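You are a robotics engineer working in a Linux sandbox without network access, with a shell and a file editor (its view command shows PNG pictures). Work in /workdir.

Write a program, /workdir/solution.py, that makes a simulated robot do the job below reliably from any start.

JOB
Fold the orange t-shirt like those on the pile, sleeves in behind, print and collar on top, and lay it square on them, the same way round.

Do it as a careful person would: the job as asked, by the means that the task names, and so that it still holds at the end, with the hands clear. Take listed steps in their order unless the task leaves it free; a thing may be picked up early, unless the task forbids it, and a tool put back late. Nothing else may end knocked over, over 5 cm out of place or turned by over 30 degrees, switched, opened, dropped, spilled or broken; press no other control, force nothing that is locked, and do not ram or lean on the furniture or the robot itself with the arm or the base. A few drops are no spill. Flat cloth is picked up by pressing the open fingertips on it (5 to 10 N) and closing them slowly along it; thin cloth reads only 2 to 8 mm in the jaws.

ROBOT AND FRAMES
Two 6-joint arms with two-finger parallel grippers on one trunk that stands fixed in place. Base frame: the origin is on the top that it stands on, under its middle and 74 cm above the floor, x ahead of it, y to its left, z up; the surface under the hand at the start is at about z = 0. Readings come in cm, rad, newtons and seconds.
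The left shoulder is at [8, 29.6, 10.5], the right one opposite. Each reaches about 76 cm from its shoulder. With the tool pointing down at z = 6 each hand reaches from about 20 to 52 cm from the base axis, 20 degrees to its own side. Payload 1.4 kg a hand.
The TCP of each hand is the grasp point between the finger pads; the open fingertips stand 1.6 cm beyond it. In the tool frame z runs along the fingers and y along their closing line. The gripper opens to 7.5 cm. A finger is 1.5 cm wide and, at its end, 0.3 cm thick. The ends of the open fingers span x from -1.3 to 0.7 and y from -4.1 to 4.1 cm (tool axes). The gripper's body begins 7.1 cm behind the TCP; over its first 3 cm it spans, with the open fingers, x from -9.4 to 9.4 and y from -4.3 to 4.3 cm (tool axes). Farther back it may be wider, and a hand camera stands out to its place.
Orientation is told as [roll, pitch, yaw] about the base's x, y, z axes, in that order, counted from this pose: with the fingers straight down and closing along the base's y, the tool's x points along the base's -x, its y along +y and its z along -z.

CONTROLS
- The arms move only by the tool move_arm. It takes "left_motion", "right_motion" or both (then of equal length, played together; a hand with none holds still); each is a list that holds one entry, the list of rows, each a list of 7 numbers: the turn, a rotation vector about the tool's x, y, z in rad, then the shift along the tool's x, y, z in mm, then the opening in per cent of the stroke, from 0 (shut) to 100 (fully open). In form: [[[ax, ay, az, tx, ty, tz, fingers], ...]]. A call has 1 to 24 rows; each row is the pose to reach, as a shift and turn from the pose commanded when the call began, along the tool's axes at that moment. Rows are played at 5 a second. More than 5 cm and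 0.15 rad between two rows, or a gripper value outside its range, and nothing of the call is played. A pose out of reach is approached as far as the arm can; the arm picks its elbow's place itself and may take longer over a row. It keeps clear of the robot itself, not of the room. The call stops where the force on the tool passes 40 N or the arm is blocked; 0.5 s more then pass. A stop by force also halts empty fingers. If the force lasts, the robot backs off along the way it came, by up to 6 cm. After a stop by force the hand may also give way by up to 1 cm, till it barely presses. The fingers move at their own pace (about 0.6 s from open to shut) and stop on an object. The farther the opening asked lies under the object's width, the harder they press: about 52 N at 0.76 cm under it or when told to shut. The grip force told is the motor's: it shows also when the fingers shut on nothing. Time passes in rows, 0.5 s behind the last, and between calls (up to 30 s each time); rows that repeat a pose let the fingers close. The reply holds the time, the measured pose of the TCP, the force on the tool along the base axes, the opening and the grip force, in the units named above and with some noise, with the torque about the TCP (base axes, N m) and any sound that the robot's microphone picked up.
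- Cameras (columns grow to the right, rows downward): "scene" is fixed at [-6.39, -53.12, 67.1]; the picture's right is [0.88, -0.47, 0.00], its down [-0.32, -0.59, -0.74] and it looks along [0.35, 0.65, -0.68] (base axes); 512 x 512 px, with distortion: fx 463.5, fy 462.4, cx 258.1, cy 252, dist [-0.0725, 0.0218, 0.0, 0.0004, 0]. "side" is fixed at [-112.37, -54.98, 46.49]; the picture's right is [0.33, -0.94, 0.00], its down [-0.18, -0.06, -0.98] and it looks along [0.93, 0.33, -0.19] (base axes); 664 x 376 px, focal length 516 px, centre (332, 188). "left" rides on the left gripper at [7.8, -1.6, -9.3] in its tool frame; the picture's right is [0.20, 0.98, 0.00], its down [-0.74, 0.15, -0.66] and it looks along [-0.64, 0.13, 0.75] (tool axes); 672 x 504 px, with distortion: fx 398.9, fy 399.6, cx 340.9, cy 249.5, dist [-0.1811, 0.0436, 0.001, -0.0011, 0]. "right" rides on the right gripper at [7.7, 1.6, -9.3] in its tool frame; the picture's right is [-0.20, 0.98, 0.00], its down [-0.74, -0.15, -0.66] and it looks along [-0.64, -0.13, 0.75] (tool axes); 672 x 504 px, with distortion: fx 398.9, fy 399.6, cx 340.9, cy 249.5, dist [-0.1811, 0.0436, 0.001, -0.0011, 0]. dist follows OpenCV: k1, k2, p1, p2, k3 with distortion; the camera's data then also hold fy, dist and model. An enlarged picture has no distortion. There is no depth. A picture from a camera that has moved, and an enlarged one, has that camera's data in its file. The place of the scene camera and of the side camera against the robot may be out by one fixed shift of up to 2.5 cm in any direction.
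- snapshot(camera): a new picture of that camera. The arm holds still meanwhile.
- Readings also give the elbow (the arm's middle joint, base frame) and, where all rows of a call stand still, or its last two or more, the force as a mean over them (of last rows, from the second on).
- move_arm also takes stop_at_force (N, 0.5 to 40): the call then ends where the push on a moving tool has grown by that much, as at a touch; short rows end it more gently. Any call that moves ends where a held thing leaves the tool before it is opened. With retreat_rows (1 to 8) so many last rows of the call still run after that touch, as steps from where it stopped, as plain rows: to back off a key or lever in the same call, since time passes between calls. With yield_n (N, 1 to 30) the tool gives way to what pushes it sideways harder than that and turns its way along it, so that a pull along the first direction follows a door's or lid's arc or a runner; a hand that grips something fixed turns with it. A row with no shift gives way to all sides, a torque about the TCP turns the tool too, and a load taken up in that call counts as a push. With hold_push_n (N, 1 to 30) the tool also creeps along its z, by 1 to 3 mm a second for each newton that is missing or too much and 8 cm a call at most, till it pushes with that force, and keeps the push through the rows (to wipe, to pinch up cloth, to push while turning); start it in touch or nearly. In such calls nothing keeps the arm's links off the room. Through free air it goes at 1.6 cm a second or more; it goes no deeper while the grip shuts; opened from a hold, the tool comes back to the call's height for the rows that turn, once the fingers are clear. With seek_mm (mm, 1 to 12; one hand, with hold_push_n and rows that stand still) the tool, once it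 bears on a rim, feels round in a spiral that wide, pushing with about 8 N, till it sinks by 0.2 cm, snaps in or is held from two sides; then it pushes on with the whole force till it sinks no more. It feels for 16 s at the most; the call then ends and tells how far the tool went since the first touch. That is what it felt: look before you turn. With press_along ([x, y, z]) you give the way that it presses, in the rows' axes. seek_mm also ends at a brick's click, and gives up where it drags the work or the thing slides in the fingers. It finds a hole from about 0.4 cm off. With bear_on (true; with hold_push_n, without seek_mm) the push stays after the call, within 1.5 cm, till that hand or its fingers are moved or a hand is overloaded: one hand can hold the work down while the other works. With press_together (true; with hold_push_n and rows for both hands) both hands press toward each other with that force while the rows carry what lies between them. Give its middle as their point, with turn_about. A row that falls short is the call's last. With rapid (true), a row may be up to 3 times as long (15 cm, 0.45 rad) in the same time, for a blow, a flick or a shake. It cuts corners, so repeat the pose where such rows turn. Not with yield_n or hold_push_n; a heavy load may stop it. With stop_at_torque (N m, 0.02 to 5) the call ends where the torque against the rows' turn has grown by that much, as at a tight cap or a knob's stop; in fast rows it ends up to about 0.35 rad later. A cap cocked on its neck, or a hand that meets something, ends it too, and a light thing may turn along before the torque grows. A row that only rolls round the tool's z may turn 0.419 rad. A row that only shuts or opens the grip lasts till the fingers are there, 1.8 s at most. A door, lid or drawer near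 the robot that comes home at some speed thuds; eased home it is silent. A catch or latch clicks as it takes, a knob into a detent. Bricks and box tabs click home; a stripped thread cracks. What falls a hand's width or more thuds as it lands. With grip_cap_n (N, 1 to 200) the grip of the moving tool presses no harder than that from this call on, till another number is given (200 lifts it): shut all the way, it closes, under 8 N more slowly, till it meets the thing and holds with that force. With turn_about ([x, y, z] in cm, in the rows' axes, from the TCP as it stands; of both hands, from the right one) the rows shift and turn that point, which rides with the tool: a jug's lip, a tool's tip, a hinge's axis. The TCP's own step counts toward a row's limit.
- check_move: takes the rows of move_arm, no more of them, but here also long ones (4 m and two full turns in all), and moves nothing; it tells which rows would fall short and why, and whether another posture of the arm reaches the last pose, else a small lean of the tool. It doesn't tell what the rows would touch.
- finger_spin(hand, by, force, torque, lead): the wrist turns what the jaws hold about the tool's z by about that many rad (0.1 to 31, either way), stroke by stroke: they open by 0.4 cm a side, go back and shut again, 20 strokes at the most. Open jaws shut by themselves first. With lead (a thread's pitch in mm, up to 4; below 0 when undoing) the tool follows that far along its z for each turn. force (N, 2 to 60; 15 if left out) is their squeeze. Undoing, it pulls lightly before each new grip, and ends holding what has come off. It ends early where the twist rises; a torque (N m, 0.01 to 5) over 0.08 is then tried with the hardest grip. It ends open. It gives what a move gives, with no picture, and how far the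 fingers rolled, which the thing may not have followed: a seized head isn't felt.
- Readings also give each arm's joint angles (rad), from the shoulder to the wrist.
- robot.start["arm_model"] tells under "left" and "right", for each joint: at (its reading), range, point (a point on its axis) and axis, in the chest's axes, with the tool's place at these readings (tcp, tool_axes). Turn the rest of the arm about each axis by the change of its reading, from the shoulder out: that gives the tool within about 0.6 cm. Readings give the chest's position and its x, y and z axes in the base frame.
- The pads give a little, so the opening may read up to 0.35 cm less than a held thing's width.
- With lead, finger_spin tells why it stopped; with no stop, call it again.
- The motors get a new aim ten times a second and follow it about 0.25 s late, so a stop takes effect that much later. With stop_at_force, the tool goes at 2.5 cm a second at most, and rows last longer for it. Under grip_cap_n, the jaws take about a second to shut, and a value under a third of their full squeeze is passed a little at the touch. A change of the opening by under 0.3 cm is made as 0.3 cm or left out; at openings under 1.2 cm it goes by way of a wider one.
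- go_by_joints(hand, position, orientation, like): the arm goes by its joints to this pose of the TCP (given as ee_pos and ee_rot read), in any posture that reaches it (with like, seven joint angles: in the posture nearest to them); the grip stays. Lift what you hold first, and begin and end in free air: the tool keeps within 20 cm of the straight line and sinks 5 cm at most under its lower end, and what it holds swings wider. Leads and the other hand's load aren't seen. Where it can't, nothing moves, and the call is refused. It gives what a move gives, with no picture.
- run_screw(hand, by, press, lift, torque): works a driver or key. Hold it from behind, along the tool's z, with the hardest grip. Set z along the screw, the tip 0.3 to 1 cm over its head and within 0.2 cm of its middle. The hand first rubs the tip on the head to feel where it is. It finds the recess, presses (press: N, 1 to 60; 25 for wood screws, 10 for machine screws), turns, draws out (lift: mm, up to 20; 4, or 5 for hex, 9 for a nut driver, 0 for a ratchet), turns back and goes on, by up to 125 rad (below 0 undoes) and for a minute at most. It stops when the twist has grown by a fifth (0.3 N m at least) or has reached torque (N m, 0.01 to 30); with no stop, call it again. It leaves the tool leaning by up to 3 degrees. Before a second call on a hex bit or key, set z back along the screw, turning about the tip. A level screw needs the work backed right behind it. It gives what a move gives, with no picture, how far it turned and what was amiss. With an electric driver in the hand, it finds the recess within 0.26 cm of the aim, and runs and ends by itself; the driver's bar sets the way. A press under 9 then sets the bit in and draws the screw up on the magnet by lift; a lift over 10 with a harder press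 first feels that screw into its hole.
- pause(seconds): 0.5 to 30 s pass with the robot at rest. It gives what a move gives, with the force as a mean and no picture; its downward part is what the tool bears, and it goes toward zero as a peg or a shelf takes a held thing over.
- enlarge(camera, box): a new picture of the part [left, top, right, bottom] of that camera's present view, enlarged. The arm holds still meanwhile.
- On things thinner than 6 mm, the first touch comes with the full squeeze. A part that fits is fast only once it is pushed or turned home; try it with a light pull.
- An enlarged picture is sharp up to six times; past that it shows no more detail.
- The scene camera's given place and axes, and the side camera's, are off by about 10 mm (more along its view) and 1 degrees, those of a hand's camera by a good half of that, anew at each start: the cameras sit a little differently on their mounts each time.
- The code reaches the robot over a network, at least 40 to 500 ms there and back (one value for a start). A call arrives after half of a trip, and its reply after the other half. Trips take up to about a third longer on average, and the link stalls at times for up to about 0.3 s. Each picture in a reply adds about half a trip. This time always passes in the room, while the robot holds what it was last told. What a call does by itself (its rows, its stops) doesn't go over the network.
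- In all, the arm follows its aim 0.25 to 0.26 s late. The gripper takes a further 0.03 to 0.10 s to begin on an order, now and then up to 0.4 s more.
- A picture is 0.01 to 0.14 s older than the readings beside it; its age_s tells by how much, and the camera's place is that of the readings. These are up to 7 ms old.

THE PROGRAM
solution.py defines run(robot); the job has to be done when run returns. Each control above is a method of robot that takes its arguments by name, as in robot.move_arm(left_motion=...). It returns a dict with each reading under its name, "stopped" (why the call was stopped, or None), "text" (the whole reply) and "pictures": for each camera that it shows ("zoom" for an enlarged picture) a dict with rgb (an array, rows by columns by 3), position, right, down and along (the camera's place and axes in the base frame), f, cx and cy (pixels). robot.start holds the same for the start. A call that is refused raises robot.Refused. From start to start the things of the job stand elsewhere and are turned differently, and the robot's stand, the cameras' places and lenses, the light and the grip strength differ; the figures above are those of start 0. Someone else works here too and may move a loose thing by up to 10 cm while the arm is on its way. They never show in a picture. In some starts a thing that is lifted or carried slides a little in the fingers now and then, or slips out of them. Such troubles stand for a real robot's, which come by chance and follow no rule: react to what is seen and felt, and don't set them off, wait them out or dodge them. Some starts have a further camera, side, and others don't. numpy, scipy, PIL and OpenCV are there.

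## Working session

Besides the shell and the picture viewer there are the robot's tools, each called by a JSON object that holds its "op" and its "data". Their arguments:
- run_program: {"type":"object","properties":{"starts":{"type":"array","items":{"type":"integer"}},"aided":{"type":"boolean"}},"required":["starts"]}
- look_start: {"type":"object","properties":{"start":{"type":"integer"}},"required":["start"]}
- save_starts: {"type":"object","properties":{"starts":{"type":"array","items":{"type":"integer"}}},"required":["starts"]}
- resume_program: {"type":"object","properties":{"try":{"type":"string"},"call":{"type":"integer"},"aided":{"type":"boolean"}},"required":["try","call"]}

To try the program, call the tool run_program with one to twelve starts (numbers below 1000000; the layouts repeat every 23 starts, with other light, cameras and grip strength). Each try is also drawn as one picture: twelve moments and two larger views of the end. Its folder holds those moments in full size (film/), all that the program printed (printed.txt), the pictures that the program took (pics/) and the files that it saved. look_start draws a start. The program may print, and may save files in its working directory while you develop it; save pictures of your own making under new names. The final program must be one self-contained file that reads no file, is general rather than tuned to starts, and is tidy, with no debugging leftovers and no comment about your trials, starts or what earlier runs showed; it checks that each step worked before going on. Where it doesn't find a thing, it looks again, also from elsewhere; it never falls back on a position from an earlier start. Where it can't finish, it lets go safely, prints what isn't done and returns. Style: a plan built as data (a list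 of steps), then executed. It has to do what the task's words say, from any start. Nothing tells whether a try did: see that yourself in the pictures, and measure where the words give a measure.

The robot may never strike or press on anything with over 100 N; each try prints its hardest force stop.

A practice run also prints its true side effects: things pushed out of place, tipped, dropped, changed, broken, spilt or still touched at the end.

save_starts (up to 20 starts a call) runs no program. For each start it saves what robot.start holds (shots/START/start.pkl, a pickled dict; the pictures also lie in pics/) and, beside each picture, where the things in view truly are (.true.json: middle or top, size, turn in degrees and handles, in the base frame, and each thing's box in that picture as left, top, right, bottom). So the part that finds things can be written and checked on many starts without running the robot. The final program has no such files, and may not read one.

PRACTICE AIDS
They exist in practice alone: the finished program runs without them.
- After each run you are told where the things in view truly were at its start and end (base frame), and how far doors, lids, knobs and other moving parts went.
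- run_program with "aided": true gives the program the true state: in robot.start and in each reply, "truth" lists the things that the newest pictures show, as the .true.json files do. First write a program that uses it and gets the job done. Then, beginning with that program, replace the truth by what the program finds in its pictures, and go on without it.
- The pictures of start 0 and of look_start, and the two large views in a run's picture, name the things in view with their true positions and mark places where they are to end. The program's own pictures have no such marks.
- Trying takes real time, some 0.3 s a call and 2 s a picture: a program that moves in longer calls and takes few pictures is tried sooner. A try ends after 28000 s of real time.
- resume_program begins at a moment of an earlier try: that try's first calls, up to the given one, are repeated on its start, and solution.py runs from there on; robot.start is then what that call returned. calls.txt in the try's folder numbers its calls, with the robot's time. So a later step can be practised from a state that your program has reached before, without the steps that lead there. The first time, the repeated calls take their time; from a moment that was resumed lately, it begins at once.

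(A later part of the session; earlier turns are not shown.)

```bash
cd /workdir && cat src/p8_moves.py src/p9_places.py
```

```text
# ---------------------------------------------------------------- the moves of folding
# Each gives sets of grips to choose from. The side that is folded first is the one at positive "out".

BITE = 2.8
FOLD_LINE_MIDDLE, FOLD_LINE_SPAN, FOLD_LINE_DROP = 22.3, 40.5, 38.0


def either_way(grips):
    return [dict(zip(hands, grips)) for hands in (HANDS, HANDS[::-1])]


def end_grip(shirt, end, height=0.0):
    return Grip(end, shirt.inward(end), bite=3.2, slack=0.8, opening=4.5, height=height)


def fold_line_grips(shirt, side, width):
    """Pairs of grips at the hem and the shoulder of a side, each with whether both lie on its fold line."""
    corner, (out, up) = side_ends(shirt, side)[0], side.axes

    def ridge(edge, inward):
        return Grip(shirt.nearest(edge) + 2.5 * inward, -out, bite=2.0, slack=0.5, advance=0.02)

    shoulder = ridge(side.on_table([width / 2 + 0.8, 44.4]), -up)
    hem = [corner - distance * out for distance in (HEM_CORNER[0] - width / 2, 13.0)]
    if all(np.linalg.norm(shirt.nearest(point) - point) < 0.6 + 0.2 * np.linalg.norm(point - corner) for point in hem):
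        yield (ridge(hem[0], up), shoulder), True
    yield (Grip(corner, shirt.inward(corner) + up, bite=3.0, slack=0.7), shoulder), False


def lay_out(grips, goal, drop, span=0.0):
    """Hang cloth up by one or two grips, given by hand, and lay it down toward a line."""
    points = [grip.point for grip in grips.values()]
    turn = wrap(goal.collar - bearing(points[-1] - points[0])) if span else 0.0
    grips = {hand: copy.copy(grip) for hand, grip in grips.items()}
    for grip, up in zip(grips.values(), (-span / 2, span / 2)):
        grip.taut = span > 0
        grip.path = [stop(grip.point, 12 + 6 * grip.height, give=3, speed=18)] + [
            stop(goal.on_table([out, up]), z, turn, lean * goal.axes[0], give, speed) for out, z, lean, give, speed in (
                (8 - drop, drop + 7, 0, 5, 25), (-3 - drop, drop + 4.5, -0.2, 2.5, 15), (-0.45 * drop, 0.45 * drop + 3.5, -0.3, 1.5, 18),
                (-5, 9, -0.5, 1.0, 18), (-1.2, 4, -0.7, 1.0, 13), (-1.2, 1.5, -0.8, 0.7, 12))]
    return [grips]


def arch(start, goal, land, turns=(0.0, 0.0), splay=0.0):
    """The path that folds cloth over, so that the part in the air always hangs straight down."""
    back, top = unit(start - goal), (np.linalg.norm(start - goal) + land) / 2
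    turns = np.interp([0.35, 0.65, 1.0], [0, 1], turns)
    return [stop(start - 0.85 * top * back, 0.85 * top, turns[0], splay + 0.1 * back, 0.9, 16),
            stop(start - 1.15 * top * back, 0.85 * top, turns[1], splay + 0.4 * back, 0.5, 12),
            stop(goal, land, turns[2], splay + 0.9 * back, 0.3, 12)]


def side_fold(shape, folds, corners):
    """Take the hem corner and the sleeve's end of the side that is still out, and fold it in."""
    choices = []
    for corner, fold, bite, ways in zip(corners, folds, (2.3, BITE),
                                        ([[0.4, 0.92], [0.87, 0.5]], [[0.9, -0.45], [0.3, -0.95]])):
        choices.append([])
        for way in ways @ shape.axes:
            held = corner + bite * way
            goal = shape.on_table(mirrored(shape.on_shirt(held)) - [2 * fold + 1.7, 0])
            choices[-1].append(Grip(corner, way, arch(held, goal, 1.2), bite))
    return [option for grips in itertools.product(*choices) for option in either_way(grips)]


def towed(strip, distance, turn):
    """Where a strip comes to lie when it is towed by its shoulders."""
    return Placement(strip.origin + distance * heading(strip.collar + turn / 2), strip.collar + turn, strip.sense)


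def half_fold(strip, length, corners, tow):
    """Take a strip's shoulders, tow it by them and lay them on its hem."""
    grips, height = [], min(3.0 + 0.25 * tow[0], 8.0)
    for corner, sign in zip(corners, (-1, 1)):
        inward = unit(np.array([-sign, -1.0]))
        held, path = strip.on_shirt(corner) + 2.2 * inward, []
        for share in (0.1, 0.55, 1.0):
            moved = towed(strip, share * tow[0], share * tow[1])
            splay = -0.3 * sign * moved.axes[0]
            path.append(stop(moved.on_table(held - [0, height ** 2 / 30]), height, share * tow[1], splay, 0.4, 10))
        path += arch(moved.on_table(held), moved.on_table([held[0] + 0.7 * sign, length - held[1] - 3.2]), 1.8,
                     (tow[1], tow[1] + 1.3 * sign * strip.sense), splay)
        grips.append(Grip(corner, inward @ strip.axes, path[0 if tow[0] else 3:], 2.2, 0.4))
    return either_way(grips)


def folded(strip, length=LENGTH):
    """The axes of the packet that a strip becomes: from the middle of its fold, out to its left."""
    return Placement(strip.on_table([0, length / 2]), strip.collar + np.pi, -1)


def drag(shape, handles, goal, height=0.0):
    """Slide flat cloth to another place by handles: points of its rim, with the way into the cloth."""
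    turn, grips = wrap(goal.collar - shape.collar), []
    middle, bite = handles[:, :2].mean(0), 4.2 if height else BITE
    for handle in handles:
        inward, path = unit(handle[2:]), []
        for share, z in ((0.15, 1.8), (0.55, 2.0), (0.95, 1.8), (1.0, 0.6)):
            between = Placement((1 - share) * shape.on_table(middle) + share * goal.on_table(middle),
                                shape.collar + share * turn, shape.sense)
            path.append(stop(between.on_table(handle[:2] + (1.5 if height else 2.2) * inward - middle), height + z, share * turn, speed=10))
        grips.append(Grip(shape.on_table(handle[:2]), inward @ shape.axes, path, bite, 0.5, bite + 1.2, height))
    return either_way(grips)


def delivery(packet, corners, goal, top):
    """Take both layers of a packet near its open corners, hang it up and lay it down fold first."""
    turn, grips = wrap(goal.collar - packet.collar), {}
    for hand, corner in zip(HANDS, corners):
        inward = unit(np.array([-SIDE[hand], -0.2]))
        (out, hang), splay = packet.on_shirt(corner) + 3.0 * inward, -0.4 * SIDE[hand]
        path = [stop(packet.on_table([out, share * hang]), z, 0, [splay, lean] @ packet.axes, give, 12)
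                for share, z, lean, give in ((0.9, 0.4 * hang, 0, 1), (0.6, 0.85 * hang, 0.2, 2), (0.4, hang + 5, 0.3, 4))]
        halfway = Placement((packet.on_table([0, 0.4 * hang]) + goal.origin) / 2, packet.collar + turn / 2, packet.sense)
        path.append(stop(halfway.on_table([out, 0]), top + hang + 4, turn / 2, [splay, 0.3] @ halfway.axes, 6, 16))
        path += [stop(goal.on_table([out, up]), top + z, turn, [splay, lean] @ goal.axes, give, speed)
                 for up, z, lean, give, speed in (
                     (0, hang + 3, 0.3, 2, 16), (2.5, hang - 1, 0.3, 0.6, 7), (0.55 * hang, 0.65 * hang, 0.2, 0.6, 10),
                     (0.85 * hang, 0.35 * hang, 0, 0.6, 10), (hang, 3.0, 0, 0.6, 8), (hang - 0.3, 1.5, 0, 0.6, 8))]
        grips[hand] = Grip(corner, inward @ packet.axes, path, 3.8, 0.3, 5.2, 0.3, 0.12)
    return [grips]


# ---------------------------------------------------------------- choosing where to work
# The costs take one placement or many at once.

TOWS = [(distance, bend * distance) for distance in (0, 6, 11, 16, 21, 26) for bend in (0, -0.016, 0.016)][2:]


def placements(cost, random, near=None, count=4):
    """Placements that cost little and differ from each other, as (cost, placement), the best first."""
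    def placed(poses):
        return Placement(poses[..., :2], poses[..., 2], poses[..., 3])

    if near:
        poses = random.normal([*near.origin, near.collar, near.sense], [12, 12, 0.35, 0], (1500, 4))
    else:
        poses = np.c_[random.uniform([-5, -45, -np.pi], [65, 45, np.pi], (8000, 3)), random.choice([-1, 1], 8000)]
    for spread in (3.0, 2.0, 1.0):
        poses = np.repeat(poses[np.argsort(cost(placed(poses)))[:len(poses) // 20]], 8 if len(poses) > 2000 else 16, 0)
        poses = poses + spread * random.normal(size=poses.shape) * [1, 1, 0.04, 0]
    costs = cost(placed(poses))
    for _ in range(count):
        best = poses[costs.argmin()]
        yield costs.min(), placed(best)
        costs = costs + 999 * (np.linalg.norm((poses - best) * [1, 1, 25, 9], axis=1) < (6.0 if near else 4.0))


def pair_awkwardness(room, first, second, heights=0.0):
    """The awkwardness of two tracks, with each given to the hand that suits it."""
    return np.minimum(room.awkwardness(first, second, heights), room.awkwardness(second, first, heights))


def lay_out_cost(room, goal, hands, span, drop):
    """For laying out cloth that hangs `drop` cm down from one or two hands."""
    heights = np.array([drop + 1, drop / 2, 3])
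    tracks = {hand: goal.on_table([[-drop, up], [-drop / 2, up], [0, up]]) for hand, up in zip(hands, (-span / 2, span / 2))}
    covered = goal.on_table(np.concatenate([box(np.clip(span, 16, 34), -drop, 0), box(span + 6, -4, 1)])[:, ::-1])
    if len(hands) == 2:
        return room.overlap(covered) + room.awkwardness(**tracks, heights=heights)
    return room.overlap(covered) + room.strain(hands[0], tracks[hands[0]], heights).sum(-1)


def packet_cost(room, packet, width):
    """For taking a packet near its open corners."""
    grips = np.array([[width / 2, LENGTH / 2 - 4.5], [width / 2 - 3, 8.0]])
    return (room.awkwardness(packet.on_table(grips), packet.on_table(mirrored(grips)), [0, 22])
            + 30.0 * soft_excess(np.abs(wrap(packet.collar - room.pile.collar)) - 1.2, 0.15) ** 2)


def tow_costs(room, strip, width):
    """For each of the tows, the cost of the half fold and of the grip after it."""
    shoulder, costs = np.array([[width / 2 - 1, LENGTH - 4], [width / 2 - 1, 1]]), []
    for distance, turn in TOWS:
        moved = towed(strip, distance, turn)
        tracks = (np.concatenate([strip.on_table(points[:1]), moved.on_table(points)], -2)
                  for points in (shoulder, mirrored(shoulder)))
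        costs.append(pair_awkwardness(room, *tracks, [0, 6, 1]) + room.overlap(moved.on_table(box(width, 0, 30)[::2]))
                     + np.sqrt(1 + packet_cost(room, folded(moved), width)) + 0.08 * distance + 3.0 * abs(turn))
    return np.array(costs)


def half_open(width):
    """Points on and in the shirt with its first side folded in."""
    return np.concatenate([np.minimum(PATTERN[::4], [width / 2, 99]), box(14, 6, 40) - [3, 0]])


def free_tracks(shape, width):
    """The tracks of the hem corner and of the sleeve's end when the second side is folded in."""
    return [shape.on_table(mirrored([corner, [width / 2, up]])) for corner, up in ((HEM_CORNER, 2), (SLEEVE_END, 42))]


def spread_cost(room, shape, width, hands):
    """For laying the shirt out by hem and shoulder, held in these hands, and taking its other side."""
    tracks = (shape.on_table([[out, up] for out in (-27, -12, 0, width / 2)]) for up in (2, 42))
    return (room.awkwardness(**dict(zip(hands, tracks)), heights=[41, 23, 11, 2])
            + 1.5 * room.awkwardness(**dict(zip(hands, free_tracks(shape, width)))) + room.overlap(shape.on_table(half_open(width))))


def work_places(room, width, hands, random):
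    """The best places for the whole of the folding, as (cost, placement)."""
    def cost(shapes):
        costs = spread_cost(room, shapes, width, hands)
        best = np.argsort(costs)[:600]
        later = tow_costs(room, Placement(shapes.origin[best], shapes.collar[best], shapes.sense[best]), width).min(0)
        costs += 30.0
        costs[best] += 1.5 * np.sqrt(later) - 30.0
        return costs

    return list(placements(cost, random))


def drags(room, shape, handles, cost, random, care=4.0):
    """Places that cost less, to which flat cloth can be drawn without pushing any of it, as (handles, goal)."""
    def total(goal, pair):
        start, end = np.broadcast_arrays(shape.on_table(handles[:, :2]), goal.on_table(handles[:, :2]))
        way = np.linalg.norm(end - start, axis=-1)
        pulled = np.maximum(*(((end - start) * unit((start + end)[..., [index], :] - start - end + 1e-9)).sum(-1)
                              for index in pair))
        pushed = np.delete(np.maximum(0.85 * way - pulled, 0), pair, -1)
        tracks = (np.stack([start[..., index, :], end[..., index, :]], -2) for index in pair)
        return cost(goal) + pair_awkwardness(room, *tracks, [0, 2]) + care * (pushed ** 2).sum(-1) + 0.1 * way.max(-1)

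    pairs = sorted(itertools.combinations(range(len(handles)), 2),
                   key=lambda pair: pair_awkwardness(room, *shape.on_table(handles[list(pair), :2])[:, None]))
    found = [(value, handles[list(pair)], goal) for pair in pairs[:14]
             for value, goal in placements(lambda goal: total(goal, pair), random, shape)]
    return [entry[1:] for entry in sorted(found, key=lambda entry: entry[0])[:12]]


def square_on(pile, size):
    return Placement(pile.centre - size[1] / 2 * pile.axes[1], pile.collar, -1)


def landing(pile, size):
    """The packet's axes on the pile, or as near to it as both arms reach."""
    goal = square_on(pile, size)
    for hand, (up, reach) in itertools.product(HANDS, ((2.0, 76.5), (size[1] - 5, 78.5))):
        way = goal.on_table([SIDE[hand] * (size[0] / 2 - 3), up]) - ARM_BASE[hand]
        goal.origin -= max(np.linalg.norm(way) - reach, 0) * unit(way)
    return goal
```

```bash
cd /workdir && cat src/pa_steps.py src/pb_plan.py
```

```text
# ---------------------------------------------------------------- the steps
# A step proposes moves, the best first. Each is given as its sets of grips, the points that the
# shirt should cover after it, and what is known of the job once it has been made.

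class Job:
    """The robot, and what is known of the room and the shirt."""

    def __init__(self, robot):
        self.room = Room()
        self.arms = Arms(robot, self.room)
        self.eyes = Eyes(robot, self.arms)
        self.random = np.random.default_rng(0)
        self.free_place, self.last_held = np.array([25.0, 0.0]), np.array([[25.0, 0.0]])
        self.shirt = self.form = self.shape = self.width = self.places = self.hands = self.packet = None
        self.untangled, self.laid, self.side_on_top, self.height, self.balked = 0, 0, False, 0.4, []

    def explore(self):
        middle = survey(self.arms, self.eyes)
        self.width = self.room.pile.size[0] - 0.5
        places = sorted(((*place, hands) for hands in (HANDS, HANDS[::-1])
                         for place in work_places(self.room, self.width, hands, self.random)), key=lambda place: place[0])
        self.places, self.hands = [place for place in places if place[0] < places[0][0] + 16.0], places[0][2]
        self.look(ring(middle, 16.0))

    def views_of_pile(self):
        pile = self.room.pile
        return self.eyes.look_around(nearest_hand(pile.centre), ring(pile.centre, 19.0), 3, 46.0, 0.7)

    def look(self, expected):
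        """See how the shirt lies: where it is expected, else anywhere on the table, else on the pile."""
        for points in () if self.packet else (expected, ring(self.free_place, 36.0)):
            with contextlib.suppress(Failure):
                self.shirt = self.eyes.outline(points, self.height)
                return
        pile = self.room.pile
        self.shirt = Outline(self.views_of_pile(), Grid(pile.centre, 32, 0.25), None, pile.top + 0.5)

    def attempt(self, proposals):
        """Make the first move that is possible and look at the outcome; tell whether there was one."""
        for options, covered, known in proposals:
            move = possible(self.room, options)
            if move and not any(sum(np.linalg.norm(grip.point - point) < 3.0 for point in self.balked) > 1
                                for grip in move.grips.values()):
                break
        else:
            return False
        try:
            perform(self.arms, move)
            self.last_held = np.array([grip.path[-1][:2] for grip in move.grips.values()])
            vars(self).update(known, balked=[])
        except Failure as failure:
            print(f"A move had to be broken off: {failure}.")
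            self.balked = self.balked[-6:] + [grip.point for grip in move.grips.values()]
            with contextlib.suppress(Failure):
                let_go(self.arms, self.free_place)
            covered = self.shirt.rim[::25]
        self.look(covered)
        return True


def string_out(job):
    """Draw the shirt out by one of its ends."""
    shirt, room = job.shirt, job.room
    ends = sorted((point for _, point in shirt.corners()[:7]),
                  key=lambda point: job.random.normal() - np.linalg.norm(point - shirt.centre)
                  - 0.3 * np.linalg.norm(point - job.last_held, axis=1).min())
    height = room.pile.top if shirt.height > room.pile.top else 0.0
    for end in shirt.centre + 2.0 * job.random.normal(size=(3, 2)) if height else ends:
        for hand in sorted(HANDS, key=lambda hand: room.strain(hand, end)):
            def cost(goal):
                return (lay_out_cost(room, goal, [hand], 0.0, 48.0)
                        + pair_awkwardness(room, goal.on_table([[2, 0], [-3, 0]]), goal.on_table([[-49, 4], [-49, -4]])))

            for _, goal in placements(cost, job.random, count=2):
                yield lay_out({hand: end_grip(shirt, end, height)}, goal, 47.0), goal.on_table(box(18, -52, 4)[:, ::-1])


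def stretch(job):
    """Lay the shirt out by two points of its rim that lie far apart, so that what hung down can be taken next.

    That leads to its sleeves' ends and then to a diagonal, whose sleeve should be in the hand that suits the work place."""
    room, shirt = job.room, job.shirt
    corners = [(angle, point, np.linalg.norm(point - job.last_held, axis=1).min() < 8.0) for angle, point in shirt.corners()[:7]]
    choices = []
    for first, second in itertools.permutations(corners, 2):
        ends, span = dict(zip(job.hands, (first[1], second[1]))), np.linalg.norm(first[1] - second[1])
        if span > 22 and room.awkwardness(ends["left"][None], ends["right"][None]) < 40:
            choices.append((span + 4.0 * (min(first[0], 1.3) + min(second[0], 1.3)) + 1.5 * job.random.normal()
                            + second[2] * (-15.0 if first[2] else 4.0), span, ends))
    for _, span, ends in sorted(choices, key=lambda choice: -choice[0])[:6]:
        span = np.clip(span + 3.0, 42.0, 51.0)

        def cost(goal):
            far = (goal.on_table([[-1, sign * span / 2], [-31, sign * 12]]) for sign in (-1, 1))
            return lay_out_cost(room, goal, job.hands, span, 35.0) + 0.7 * room.awkwardness(**dict(zip(job.hands, far)))

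        for _, goal in placements(cost, job.random, count=2):
            yield (lay_out({hand: end_grip(shirt, end) for hand, end in ends.items()}, goal, 36.0, span),
                   goal.on_table(box(52, -38, 4)[:, ::-1]))


def lay_by_side(job, side):
    """Lay the shirt out at a work place by the hem and the shoulder of one side, which folds that side in.

    The side falls onto the shirt's upper face if the shirt is turned over on the way."""
    for grips, on_line in fold_line_grips(job.shirt, side, job.width):
        for _, goal, hands in sorted(job.places, key=lambda place: place[0] + 3.0 * (place[1].sense == side.sense)):
            line = Placement(goal.on_table([job.width / 2, FOLD_LINE_MIDDLE]), goal.collar, goal.sense)
            yield (lay_out(dict(zip(hands, grips)), line, FOLD_LINE_DROP, FOLD_LINE_SPAN), goal.on_table(half_open(job.width)),
                   {"side_on_top": on_line and goal.sense != side.sense})


def fetch(job, pair):
    """Draw the shirt over the table till the hands can take it at a point of its hem and one of its shoulder."""
    room, shirt = job.room, job.shirt
    shape = Placement(shirt.centre, 0.0, 1)
    rim = [point for _, point in shirt.corners()[:4]]
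    while len(rim) < 9:
        rim.append(shirt.rim[np.linalg.norm(shirt.rim[:, None] - rim, axis=-1).min(1).argmax()])
    handles = np.array([[*shape.on_shirt(point), *shape.axes @ shirt.inward(point)] for point in rim])

    def cost(goal):
        ends = [goal.on_table(shape.on_shirt(point) + 2.0 * heading(np.arange(3) * 2.1)) for point in pair]
        return (np.min([room.awkwardness(**dict(zip(hands, ends))) for hands in {place[2] for place in job.places}], 0)
                + room.overlap(goal.on_table(handles[:, :2])))

    for held, goal in drags(room, shape, handles, cost, job.random, 0.3):
        if cost(goal) < 0.5 * cost(shape):
            yield drag(shape, held, goal), goal.on_table(1.1 * handles[:, :2])


UNTANGLING = [string_out] * 2 + [stretch] * 7


def spread(job):
    """Untangle the shirt till one of its sides lies open, and lay it out by that."""
    loose = {"packet": None, "height": 0.4, "side_on_top": False}
    sides = open_sides(job.shirt) if job.laid < 8 else []
    for _, side in sides:
        for options, covered, known in lay_by_side(job, side):
            yield options, covered, {**loose, **known, "laid": job.laid + 1, "untangled": 2}
    for score, side in sides:
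        if score > 0.68:
            for proposal in fetch(job, [grip.point for grip in next(fold_line_grips(job.shirt, side, job.width))[0]]):
                yield *proposal, {**loose, "laid": job.laid + 4}
    first = job.untangled if job.shirt.area > 550 or job.untangled < 3 else 0
    for index in (first % len(UNTANGLING), 2 * (UNTANGLING[first % len(UNTANGLING)] is string_out)):
        for proposal in UNTANGLING[index](job):
            yield *proposal, {**loose, "laid": 0, "untangled": index + 1}


def slide(job, covered, handles, cost, next_moves):
    """Draw the folded cloth by two of some handles to a place where the next move comes easily."""
    room, shape, handles, doubtful = job.room, job.form.shape, np.array(handles, float), []
    handles[:, :2] = [shape.on_shirt(job.shirt.nearest(point)) for point in shape.on_table(handles[:, :2])]
    for pair, goal in drags(room, shape, handles, lambda goal: cost(goal) + room.overlap(goal.on_table(covered)), job.random):
        proposal = drag(shape, pair, goal), goal.on_table(covered + 0.15 * (covered - covered.mean(0))), {"shape": goal}
        moves = (possible(room, options)
                 for options, *_ in next_moves(Form(goal, job.form.size, goal.on_table(shape.on_shirt(np.array(job.form.handles))))))
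        if any(move and move.cost < 2.6 for move in itertools.islice(moves, 2)):
            yield proposal
        else:
            doubtful.append(proposal)
    yield from doubtful


def fold_side(job):
    def folds(form):
        lines = job.width / 2 + 0.5 * (job.width / 2 - form.size)
        yield side_fold(form.shape, lines, form.handles), form.shape.on_table(box(25, -2, 49)), {"laid": 0}

    def cost(goal):
        return pair_awkwardness(job.room, *free_tracks(goal, job.width))

    yield from folds(job.form)
    yield from slide(job, half_open(job.width), [[job.width / 2, 4, -1, 0], [job.width / 2, 39, -1, 0], [0, 0, 0, 1], [-11, 0, 0, 1],
                                                 [-16.5, 12, 1, 0], [-9, 45.5, 0.4, -1], [-19, 40.5, 0.5, -0.9]], cost, folds)


def fold_in_half(job):
    width, length = job.form.size

    def folds(strip):
        costs = tow_costs(job.room, strip.shape, width)
        for index in np.argsort(costs)[:4]:
            packet = folded(towed(strip.shape, *TOWS[index]), length)
            if costs[index] < 40:
                yield (half_fold(strip.shape, length, strip.handles, TOWS[index]), packet.on_table(box(27, -3, 27)),
                       {"shape": packet, "height": 1.3})

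    yield from folds(job.form)
    yield from slide(job, box(width, 0, length), [[sign * width / 2, up, -sign, 0] for up in (4, length - 7) for sign in (-1, 1)],
                     lambda goal: tow_costs(job.room, goal, width).min(0), folds)


def deliver(job):
    packet, size, pile = job.form.shape, job.form.size, job.room.pile
    beside = Pile(packet.on_table([0, size[1] / 2]), packet.collar, size, 2.0)
    pile = job.room.pile = find_pile(job.views_of_pile(), Grid(pile.centre, 28, 0.25), pile.top, beside) or pile
    known = {"packet": (size, packet.on_shirt(job.shirt.emblem()) * [-1, 1] - [0, size[1] / 2])}

    def deliveries(form):
        yield delivery(form.shape, form.handles, landing(pile, size), pile.top), None, known

    yield from deliveries(job.form)
    yield from slide(job, box(size[0], 0, size[1]),
                     [[sign * size[0] / 2, up, -sign, way] for up, way in ((0, 1), (size[1] - 5, 0)) for sign in (-1, 1)],
                     lambda goal: packet_cost(job.room, goal, size[0]), deliveries)


def square_up(job):
    """Pull the packet by the one point of its rim that brings all its corners nearest to the pile's."""
    packet, size, pile = job.form.shape, job.form.size, job.room.pile
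    goal, middle, gyration = square_on(pile, size), np.array([0, size[1] / 2]), 0.4 * size.mean()
    wanted = np.r_[goal.on_table(middle) - packet.on_table(middle), gyration * wrap(goal.collar - packet.collar)]
    pulls = []
    for out, up, *inward in NUDGE_HANDLES:
        handle = size * [out, up]
        lever = (handle - middle) @ packet.axes / gyration
        effect = np.array([[1, 0], [0, 1], [-lever[1], lever[0]]])
        ways = heading(bearing(-np.array(inward) @ packet.axes) + np.array([-0.6, 0.6])).T
        shares, left_over = optimize.nnls(effect @ ways, wanted)
        pulls.append((left_over, np.r_[handle, inward], effect @ ways @ shares))
    for left_over, handle, motion in sorted(pulls, key=lambda pull: pull[0]):
        if left_over < 0.8 * np.linalg.norm(wanted):
            collar = packet.collar + motion[2] / gyration
            moved = Placement(packet.on_table(middle) + motion[:2] - middle[1] * heading(collar), collar, packet.sense)
            yield drag(packet, handle[None], moved, pile.top), None, {}


NUDGE_HANDLES = [(sign * out, up, -sign * across, along) for sign in (-1, 1) for out, up, across, along in (
    (0.0, 0.0, 0, 1), (0.25, 0.0, 0, 1), (0.48, 0.02, 1, 1), (0.5, 0.3, 1, 0), (0.5, 0.5, 1, 0), (0.5, 0.8, 1, -0.3))]


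def is_half_open(job):
    return as_half_open(job.shirt, job.width) if job.side_on_top else None


def is_strip(job):
    return as_strip(job.shirt, job.shape, job.width)


def is_packet(job):
    return None if job.shirt.height > job.room.pile.top else as_packet(job.shirt, job.shape, job.room.pile.size + [0.7, 1.5])


def is_stacked(job):
    return as_stacked(job.shirt, job.room.pile, *job.packet) if job.packet else None


def is_square(job):
    form, pile = is_stacked(job), job.room.pile
    if not form:
        return None
    misses = form.handles - square_on(pile, form.size).on_table(CORNERS * form.size)
    return form if np.abs(misses @ pile.axes.T).max() < 1.8 else None


# ---------------------------------------------------------------- the plan

Step = collections.namedtuple("Step", "name propose check tries")
PLAN = [
    Step("spread the shirt on its face and fold one side in", spread, is_half_open, 40),
    Step("fold its other side in", fold_side, is_strip, 4),
    Step("fold its collar over onto its hem", fold_in_half, is_packet, 6),
    Step("lay it on the pile", deliver, is_stacked, 6),
    Step("set it square on the pile", square_up, is_square, 4),
]
MOST_MOVES = 60


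def execute(job, plan):
    """Work through the plan, yielding how many of its steps are done.

    After each move the shirt is looked at, and the work goes on from the last step whose outcome holds."""
    done = tries = 0
    for _ in range(MOST_MOVES):
        before = done
        if tries < plan[done].tries and job.attempt(plan[done].propose(job)):
            while done < len(plan) and holds(job, plan[done]):
                done += 1
            while 0 < done <= before and not holds(job, plan[done - 1]):
                done -= 1
        elif 0 < done < len(plan) - 1:
            done, job.laid = 0, 99
        else:
            raise Failure("no move is left to try")
        tries = tries + 1 if done == before else 0
        yield done
        if done == len(plan):
            return
    raise Failure("too many moves did not work")


def holds(job, step):
    form = step.check(job)
    if form:
        job.form, job.shape = form, form.shape
    return bool(form)


def run(robot):
    job, done = Job(robot), 0
    try:
        job.explore()
        for done in execute(job, PLAN):
            pass
        print("The shirt is folded and lies square on the pile.")
    except (Failure, robot.Refused) as failure:
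        with contextlib.suppress(Failure, robot.Refused):
            let_go(job.arms, job.free_place)
        print(f"Stopped, as {failure}. Not done: {'; '.join(step.name for step in PLAN[done:])}.")
```

```bash
cd /workdir && cat src/p3_pictures.py src/p4_survey.py
```

```text
# ---------------------------------------------------------------- pictures

def gripper_outline(hand):
    """Where the open gripper stands in its camera's picture, in units of the focal length."""
    outline = np.array([[-0.30, -0.23], [-0.19, -0.21], [-0.31, 0.46], [0.13, 0.40], [0.19, -0.11],
                        [0.33, -0.13], [0.72, 0.36], [0.86, 0.70], [0.86, 1.3], [-0.90, 1.3],
                        [-0.95, 0.33], [-0.50, -0.03]])
    return outline * [SIDE[hand], 1.0]


def inside(polygon, points):
    """Which of the points lie in a polygon."""
    result = np.zeros(points.shape[:-1], bool)
    x, y = points[..., 0], points[..., 1]
    for (x0, y0), (x1, y1) in zip(polygon, np.roll(polygon, 1, 0)):
        if y0 != y1:
            result ^= ((y0 > y) != (y1 > y)) & (x < x0 + (y - y0) * (x1 - x0) / (y1 - y0))
    return result


def disc(radius):
    return cv2.getStructuringElement(cv2.MORPH_ELLIPSE, (2 * int(radius) + 1,) * 2)


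def grown(mask, radius):
    return cv2.dilate(mask.astype(np.uint8), disc(radius)) > 0


def shrunk(mask, radius):
    return cv2.erode(mask.astype(np.uint8), disc(radius)) > 0


def blobs(mask, smallest):
    """The connected parts of a mask that have so many cells, the largest first."""
    labels, _ = ndimage.label(mask)
    sizes = np.bincount(labels.ravel())[1:]
    return [labels == index + 1 for index in np.argsort(-sizes) if sizes[index] >= smallest]


class Grid:
    """A square of cells on the table: rows along x, columns along y."""

    def __init__(self, centre, radius, cell):
        self.cell, self.corner = cell, np.asarray(centre, float)[:2] - radius
        steps = np.arange(0, 2 * radius, cell)
        self.points = self.corner + np.stack(np.meshgrid(steps, steps, indexing="ij"), -1)

    def read(self, field, points):
        places = np.moveaxis((np.asarray(points)[..., :2] - self.corner) / self.cell, -1, 0)
        return ndimage.map_coordinates(field, places.reshape(2, -1), order=1,
                                       mode="nearest").reshape(places.shape[1:])


class View:
    """A picture, where it was taken from, and what in it is cloth and what is robot."""

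    def __init__(self, picture, camera, joints):
        self.rgb, self.camera, self.joints = picture["rgb"], camera, joints
        self.place = np.array(picture["position"], float)
        self.frame = np.stack([picture["right"], picture["down"], picture["along"]], 1)
        self.focal = np.array([picture["f"], picture.get("fy", picture["f"])])
        self.middle = np.array([picture["cx"], picture["cy"]])
        self.lens = np.array(picture.get("dist", np.zeros(5)), float)

    def straighten(self, pixels):
        """Pixels as directions in the camera's axes, at a depth of one."""
        bent = flat = (pixels - self.middle) / self.focal
        for _ in range(12):
            flat = flat + bent - self.bend(flat)
        return at_height(flat, 1.0)

    def bend(self, flat):
        square = np.minimum((flat ** 2).sum(-1, keepdims=True), 3.0)
        k1, k2, p1, p2 = self.lens[:4]
        return flat * (1 + k1 * square + k2 * square ** 2 + 2 * (flat @ [p2, p1])[..., None]) + square * [p2, p1]

    def pixels(self, points):
        seen = (points - self.place) @ self.frame
        return self.bend(seen[..., :2] / np.maximum(seen[..., 2:], 1e-2)) * self.focal + self.middle

    def rays(self, pixels):
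        return unit(self.straighten(pixels)) @ self.frame.T

    def sort_pixels(self, balls, radii):
        """Tell cloth, table and wall apart, leaving out the robot, which is given as balls."""
        rows, columns = self.rgb.shape[:2]
        flat = self.straighten(np.stack(np.meshgrid(np.arange(1.5, columns, 4), np.arange(1.5, rows, 4)), -1))
        rays, toward = unit(flat) @ self.frame.T, balls - self.place

        def full(mask):
            return cv2.resize(mask.astype(np.uint8), (columns, rows), interpolation=cv2.INTER_NEAREST) > 0

        robot = full((rays @ toward.T > np.sqrt(np.maximum((toward ** 2).sum(1) - radii ** 2, 1.0))).any(-1))
        red, green, blue = np.moveaxis(cv2.GaussianBlur(self.rgb.astype(np.float32), (0, 0), 1.0) + 2, -1, 0)
        orange = (red > 1.55 * green) & (red > 1.9 * blue) & (red > blue + 22)
        light = np.percentile(green[~orange][::7], 85) if (~orange).any() else 255.0
        if self.camera in HANDS:
            fingers = inside(gripper_outline(self.camera), flat[..., :2])
            fingers = full(shrunk(fingers, 7)) | grown(full(grown(fingers, 8)) & (red < np.where(orange, 0.25, 0.55) * light), 4)
            robot, orange = robot | fingers, orange & ~fingers
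        self.cloth = grown(shrunk(orange, 1), 1)
        self.clear = ~robot | self.cloth
        self.green, self.warmth = green, np.log(np.sqrt(red * green) / blue)

    def from_above(self, image, grid, height=0.0):
        """An image of this picture's size as it falls on a level plane."""
        pixels = np.clip(self.pixels(at_height(grid.points, height)), -9, 9999).astype(np.float32)
        return cv2.remap(image.astype(np.float32), pixels, None, cv2.INTER_LINEAR)

    def steepness(self, grid):
        """How far this view can be trusted for each cell: the more, the steeper and nearer it is."""
        distance = np.linalg.norm(at_height(grid.points, 0.0) - self.place, axis=-1)
        return (self.place[2] / distance) ** 4 * 50 / distance


# ---------------------------------------------------------------- what the pictures tell of the room

def best_line(points, votes, angles):
    """The line, as (normal, offset), that has the largest sum of votes beyond it, and that sum."""
    best = (None, 0.0)
    for normal in heading(angles):
        along = points @ normal
        beyond = np.bincount((2 * np.maximum(along, 0)).astype(int), votes, 40)[::-1].cumsum()[::-1]
        index = 8 + beyond[8:].argmax()
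        if beyond[index] > best[1]:
            best = (normal, index / 2), beyond[index]
    return best


def find_table(views):
    """The wall, which is of a warmer colour than the table, and the table's other edges."""
    grid = Grid((15, 0), 90, 1.0)
    table, wall, seen = np.zeros((3,) + grid.points.shape[:2])
    home = np.linalg.norm(grid.points - [18, -8], axis=-1) < 42
    for camera in {view.camera for view in views}:
        weight, green, warmth = np.swapaxes([
            [(view.from_above(view.clear & ~grown(ndimage.binary_fill_holes(view.cloth), 12), grid) > 0.9)
             * view.steepness(grid) ** 0.4, view.from_above(view.green, grid), view.from_above(view.warmth, grid)]
            for view in views if view.camera == camera], 0, 1)
        sample = home & (weight > 0)
        if sample.sum() > 20:
            bright = green > 0.55 * np.percentile(green[sample], 70)
            warm = np.clip((warmth - np.percentile(warmth[sample & bright], 30) - 0.05) / 0.06, 0, 1)
            table += (weight * bright * (1 - warm)).sum(0)
            wall += (weight * bright * warm).sum(0)
            seen += weight.sum(0)
    known = (seen > 0) & (np.linalg.norm(grid.points - [15, 0], axis=-1) < 90)
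    points, table, wall, seen = grid.points[known], table[known], wall[known], seen[known]
    line, support = best_line(points, wall - table, np.radians(np.arange(-120, 121)))
    if support < 30:
        return [], []
    edges = [best_line(points, (seen - 2 * table) * (points @ line[0] < line[1]),
                       bearing(line[0]) + np.radians(turn + np.arange(-2, 3))) for turn in (90, 180, 270)]
    return [line], [edge for edge, support in edges if support > 15]


def skew(v):
    return np.cross(v[..., None, :], -np.eye(3))


def feature_tracks(views):
    """Spots of the scene that three or more views show: their directions by spot and view."""
    sift, equalize = cv2.SIFT_create(900, contrastThreshold=0.02), cv2.createCLAHE(2.0, (4, 4))
    spots = []
    for view in views:
        grey = equalize.apply(cv2.GaussianBlur(np.ascontiguousarray(view.rgb[..., 0]), (0, 0), 0.8))
        keys, codes = sift.detectAndCompute(grey, (grown(view.cloth, 12) & shrunk(view.clear, 6)).astype(np.uint8))
        pixels = np.array([key.pt for key in keys]).reshape(-1, 2)
        codes = np.zeros((0, 128)) if codes is None else np.sqrt(codes / codes.sum(1, keepdims=True))
        rays = view.rays(pixels)
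        spots.append((view.straighten(pixels)[:, :2], codes,
                      view.place + rays * (3.0 - view.place[2]) / np.minimum(rays[:, 2:], -0.01)))
    pairs = []
    for (i, (flat, codes, ground)), (j, (flat_j, codes_j, ground_j)) in itertools.combinations(enumerate(spots), 2):
        if min(len(flat), len(flat_j)) < 10:
            continue
        unlike = np.sqrt(np.abs(2 - 2 * codes @ codes_j.T))
        unlike[np.linalg.norm(ground[:, None] - ground_j, axis=-1) > 10] = 1.0
        mate, nearest = unlike.argmin(1), np.partition(unlike, 1, axis=1)
        own = np.flatnonzero((nearest[:, 0] < np.minimum(0.85 * nearest[:, 1], 0.45))
                             & (unlike.argmin(0)[mate] == np.arange(len(mate))))
        if len(own) >= 10:
            agree = cv2.findHomography(flat[own], flat_j[mate[own]], cv2.RANSAC, 0.025)[1].ravel() > 0
            if agree.sum() >= 9:
                pairs.append([((i, a), (j, mate[a])) for a in own[agree]])
    tracks = {}
    for first, second in itertools.chain(*sorted(pairs, key=len, reverse=True)):
        track, other = (tracks.setdefault(key, dict([key])) for key in (first, second))
        if not track.keys() & other.keys():
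            track.update(other)
            tracks.update(dict.fromkeys(other.items(), track))
    tracks = [track for track in {id(track): track for track in tracks.values()}.values() if len(track) > 2]
    directions, seen = np.zeros((len(tracks), len(views), 2)), np.zeros((len(tracks), len(views)), bool)
    points = np.zeros((len(tracks), 3))
    for row, track in enumerate(tracks):
        for i, a in track.items():
            directions[row, i], seen[row, i] = spots[i][0][a], True
            points[row] += spots[i][2][a] / len(track)
    return directions, seen, points


ERROR_SPREAD = np.array([0.02, 0.008, 0.008, 0.045, 0.035, 0.035, 0.55, 0.35, 0.55, 0.007, 0.007, 0.007])
VIEW_SPREAD = np.array([0.1, 0.1, 0.1, 0.003, 0.003, 0.003])


def find_errors(views):
    """Bundle adjustment: for each hand, by how much its joints and its camera's mount are misread.

    Also tells how ill the views fit that: about one if all is well."""
    directions, seen, points = feature_tracks(views)
    if len(points) < 20:
        return dict.fromkeys(HANDS, np.zeros(12)), np.inf
    effect = np.zeros((len(views), 6, 2, 12))
    for index, view in enumerate(views):
        joints, columns = view.joints[view.camera], effect[index, :, HANDS.index(view.camera)]
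        position, axes = pose_of(view.camera, joints)
        positions, turned = pose_of(view.camera, joints + 1e-4 * np.eye(6))
        turns = Rotation.from_matrix(turned @ axes.T).as_rotvec()
        columns[:, :6] = np.c_[positions - position + np.cross(turns, view.place - position), turns].T / 1e-4
        columns[:3, 6:9] = columns[3:, 9:] = axes
    effect, variance = effect.reshape(-1, 24), np.tile(ERROR_SPREAD, 2) ** 2
    prior = np.linalg.inv(effect * variance @ effect.T + np.diag(np.tile(VIEW_SPREAD, len(views)) ** 2))
    shifts = np.zeros((len(views), 6))
    for noise in np.geomspace(0.08, 0.003, 22):
        frames = Rotation.from_rotvec(shifts[:, 3:]).as_matrix() @ [view.frame for view in views]
        toward = points[:, None] - [view.place for view in views] - shifts[:, :3]
        local = np.einsum("tvi,vij->tvj", toward, frames)
        flat = local[..., :2] / local[..., 2:]
        miss = flat - directions
        weight = seen / np.sqrt(noise ** 2 + (miss ** 2).sum(-1))
        by_point = np.swapaxes(frames[..., :2] - frames[..., 2:] * flat[:, :, None], -1, -2)
        by_point *= (weight / local[..., 2])[..., None, None]
        by_view = np.concatenate([-by_point, by_point @ skew(toward)], -1)
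        miss *= weight[..., None]
        inverse = np.linalg.inv(np.einsum("tvki,tvkj->tij", by_point, by_point) + 0.01 * np.eye(3))
        link = np.einsum("tvki,tvkj->tvij", by_view, by_point).reshape(len(points), -1, 3)
        pull = np.einsum("tvki,tvk->ti", by_point, miss)
        matrix = (linalg.block_diag(*np.einsum("tvki,tvkj->vij", by_view, by_view))
                  - np.tensordot(link @ inverse, link, ([0, 2], [0, 2])))
        slope = np.einsum("tvki,tvk->vi", by_view, miss).ravel() - np.einsum("tij,tj->i", link @ inverse, pull)
        step = -np.linalg.solve(matrix + prior, slope + prior @ shifts.ravel())
        shifts += step.reshape(-1, 6)
        points -= np.clip(np.einsum("tij,tj->ti", inverse, pull + step @ link), -3, 3)
    errors = variance * (effect.T @ prior @ shifts.ravel())
    fitted = (seen & (np.linalg.norm(flat - directions, axis=-1) < 0.006)).sum(0) >= 12
    if min(sum(fit for fit, view in zip(fitted, views) if view.camera == hand) for hand in HANDS) < 4:
        return dict(zip(HANDS, errors.reshape(2, 12))), np.inf
    return dict(zip(HANDS, errors.reshape(2, 12))), shifts.ravel() @ prior @ shifts.ravel() / (4 * fitted.sum())
```

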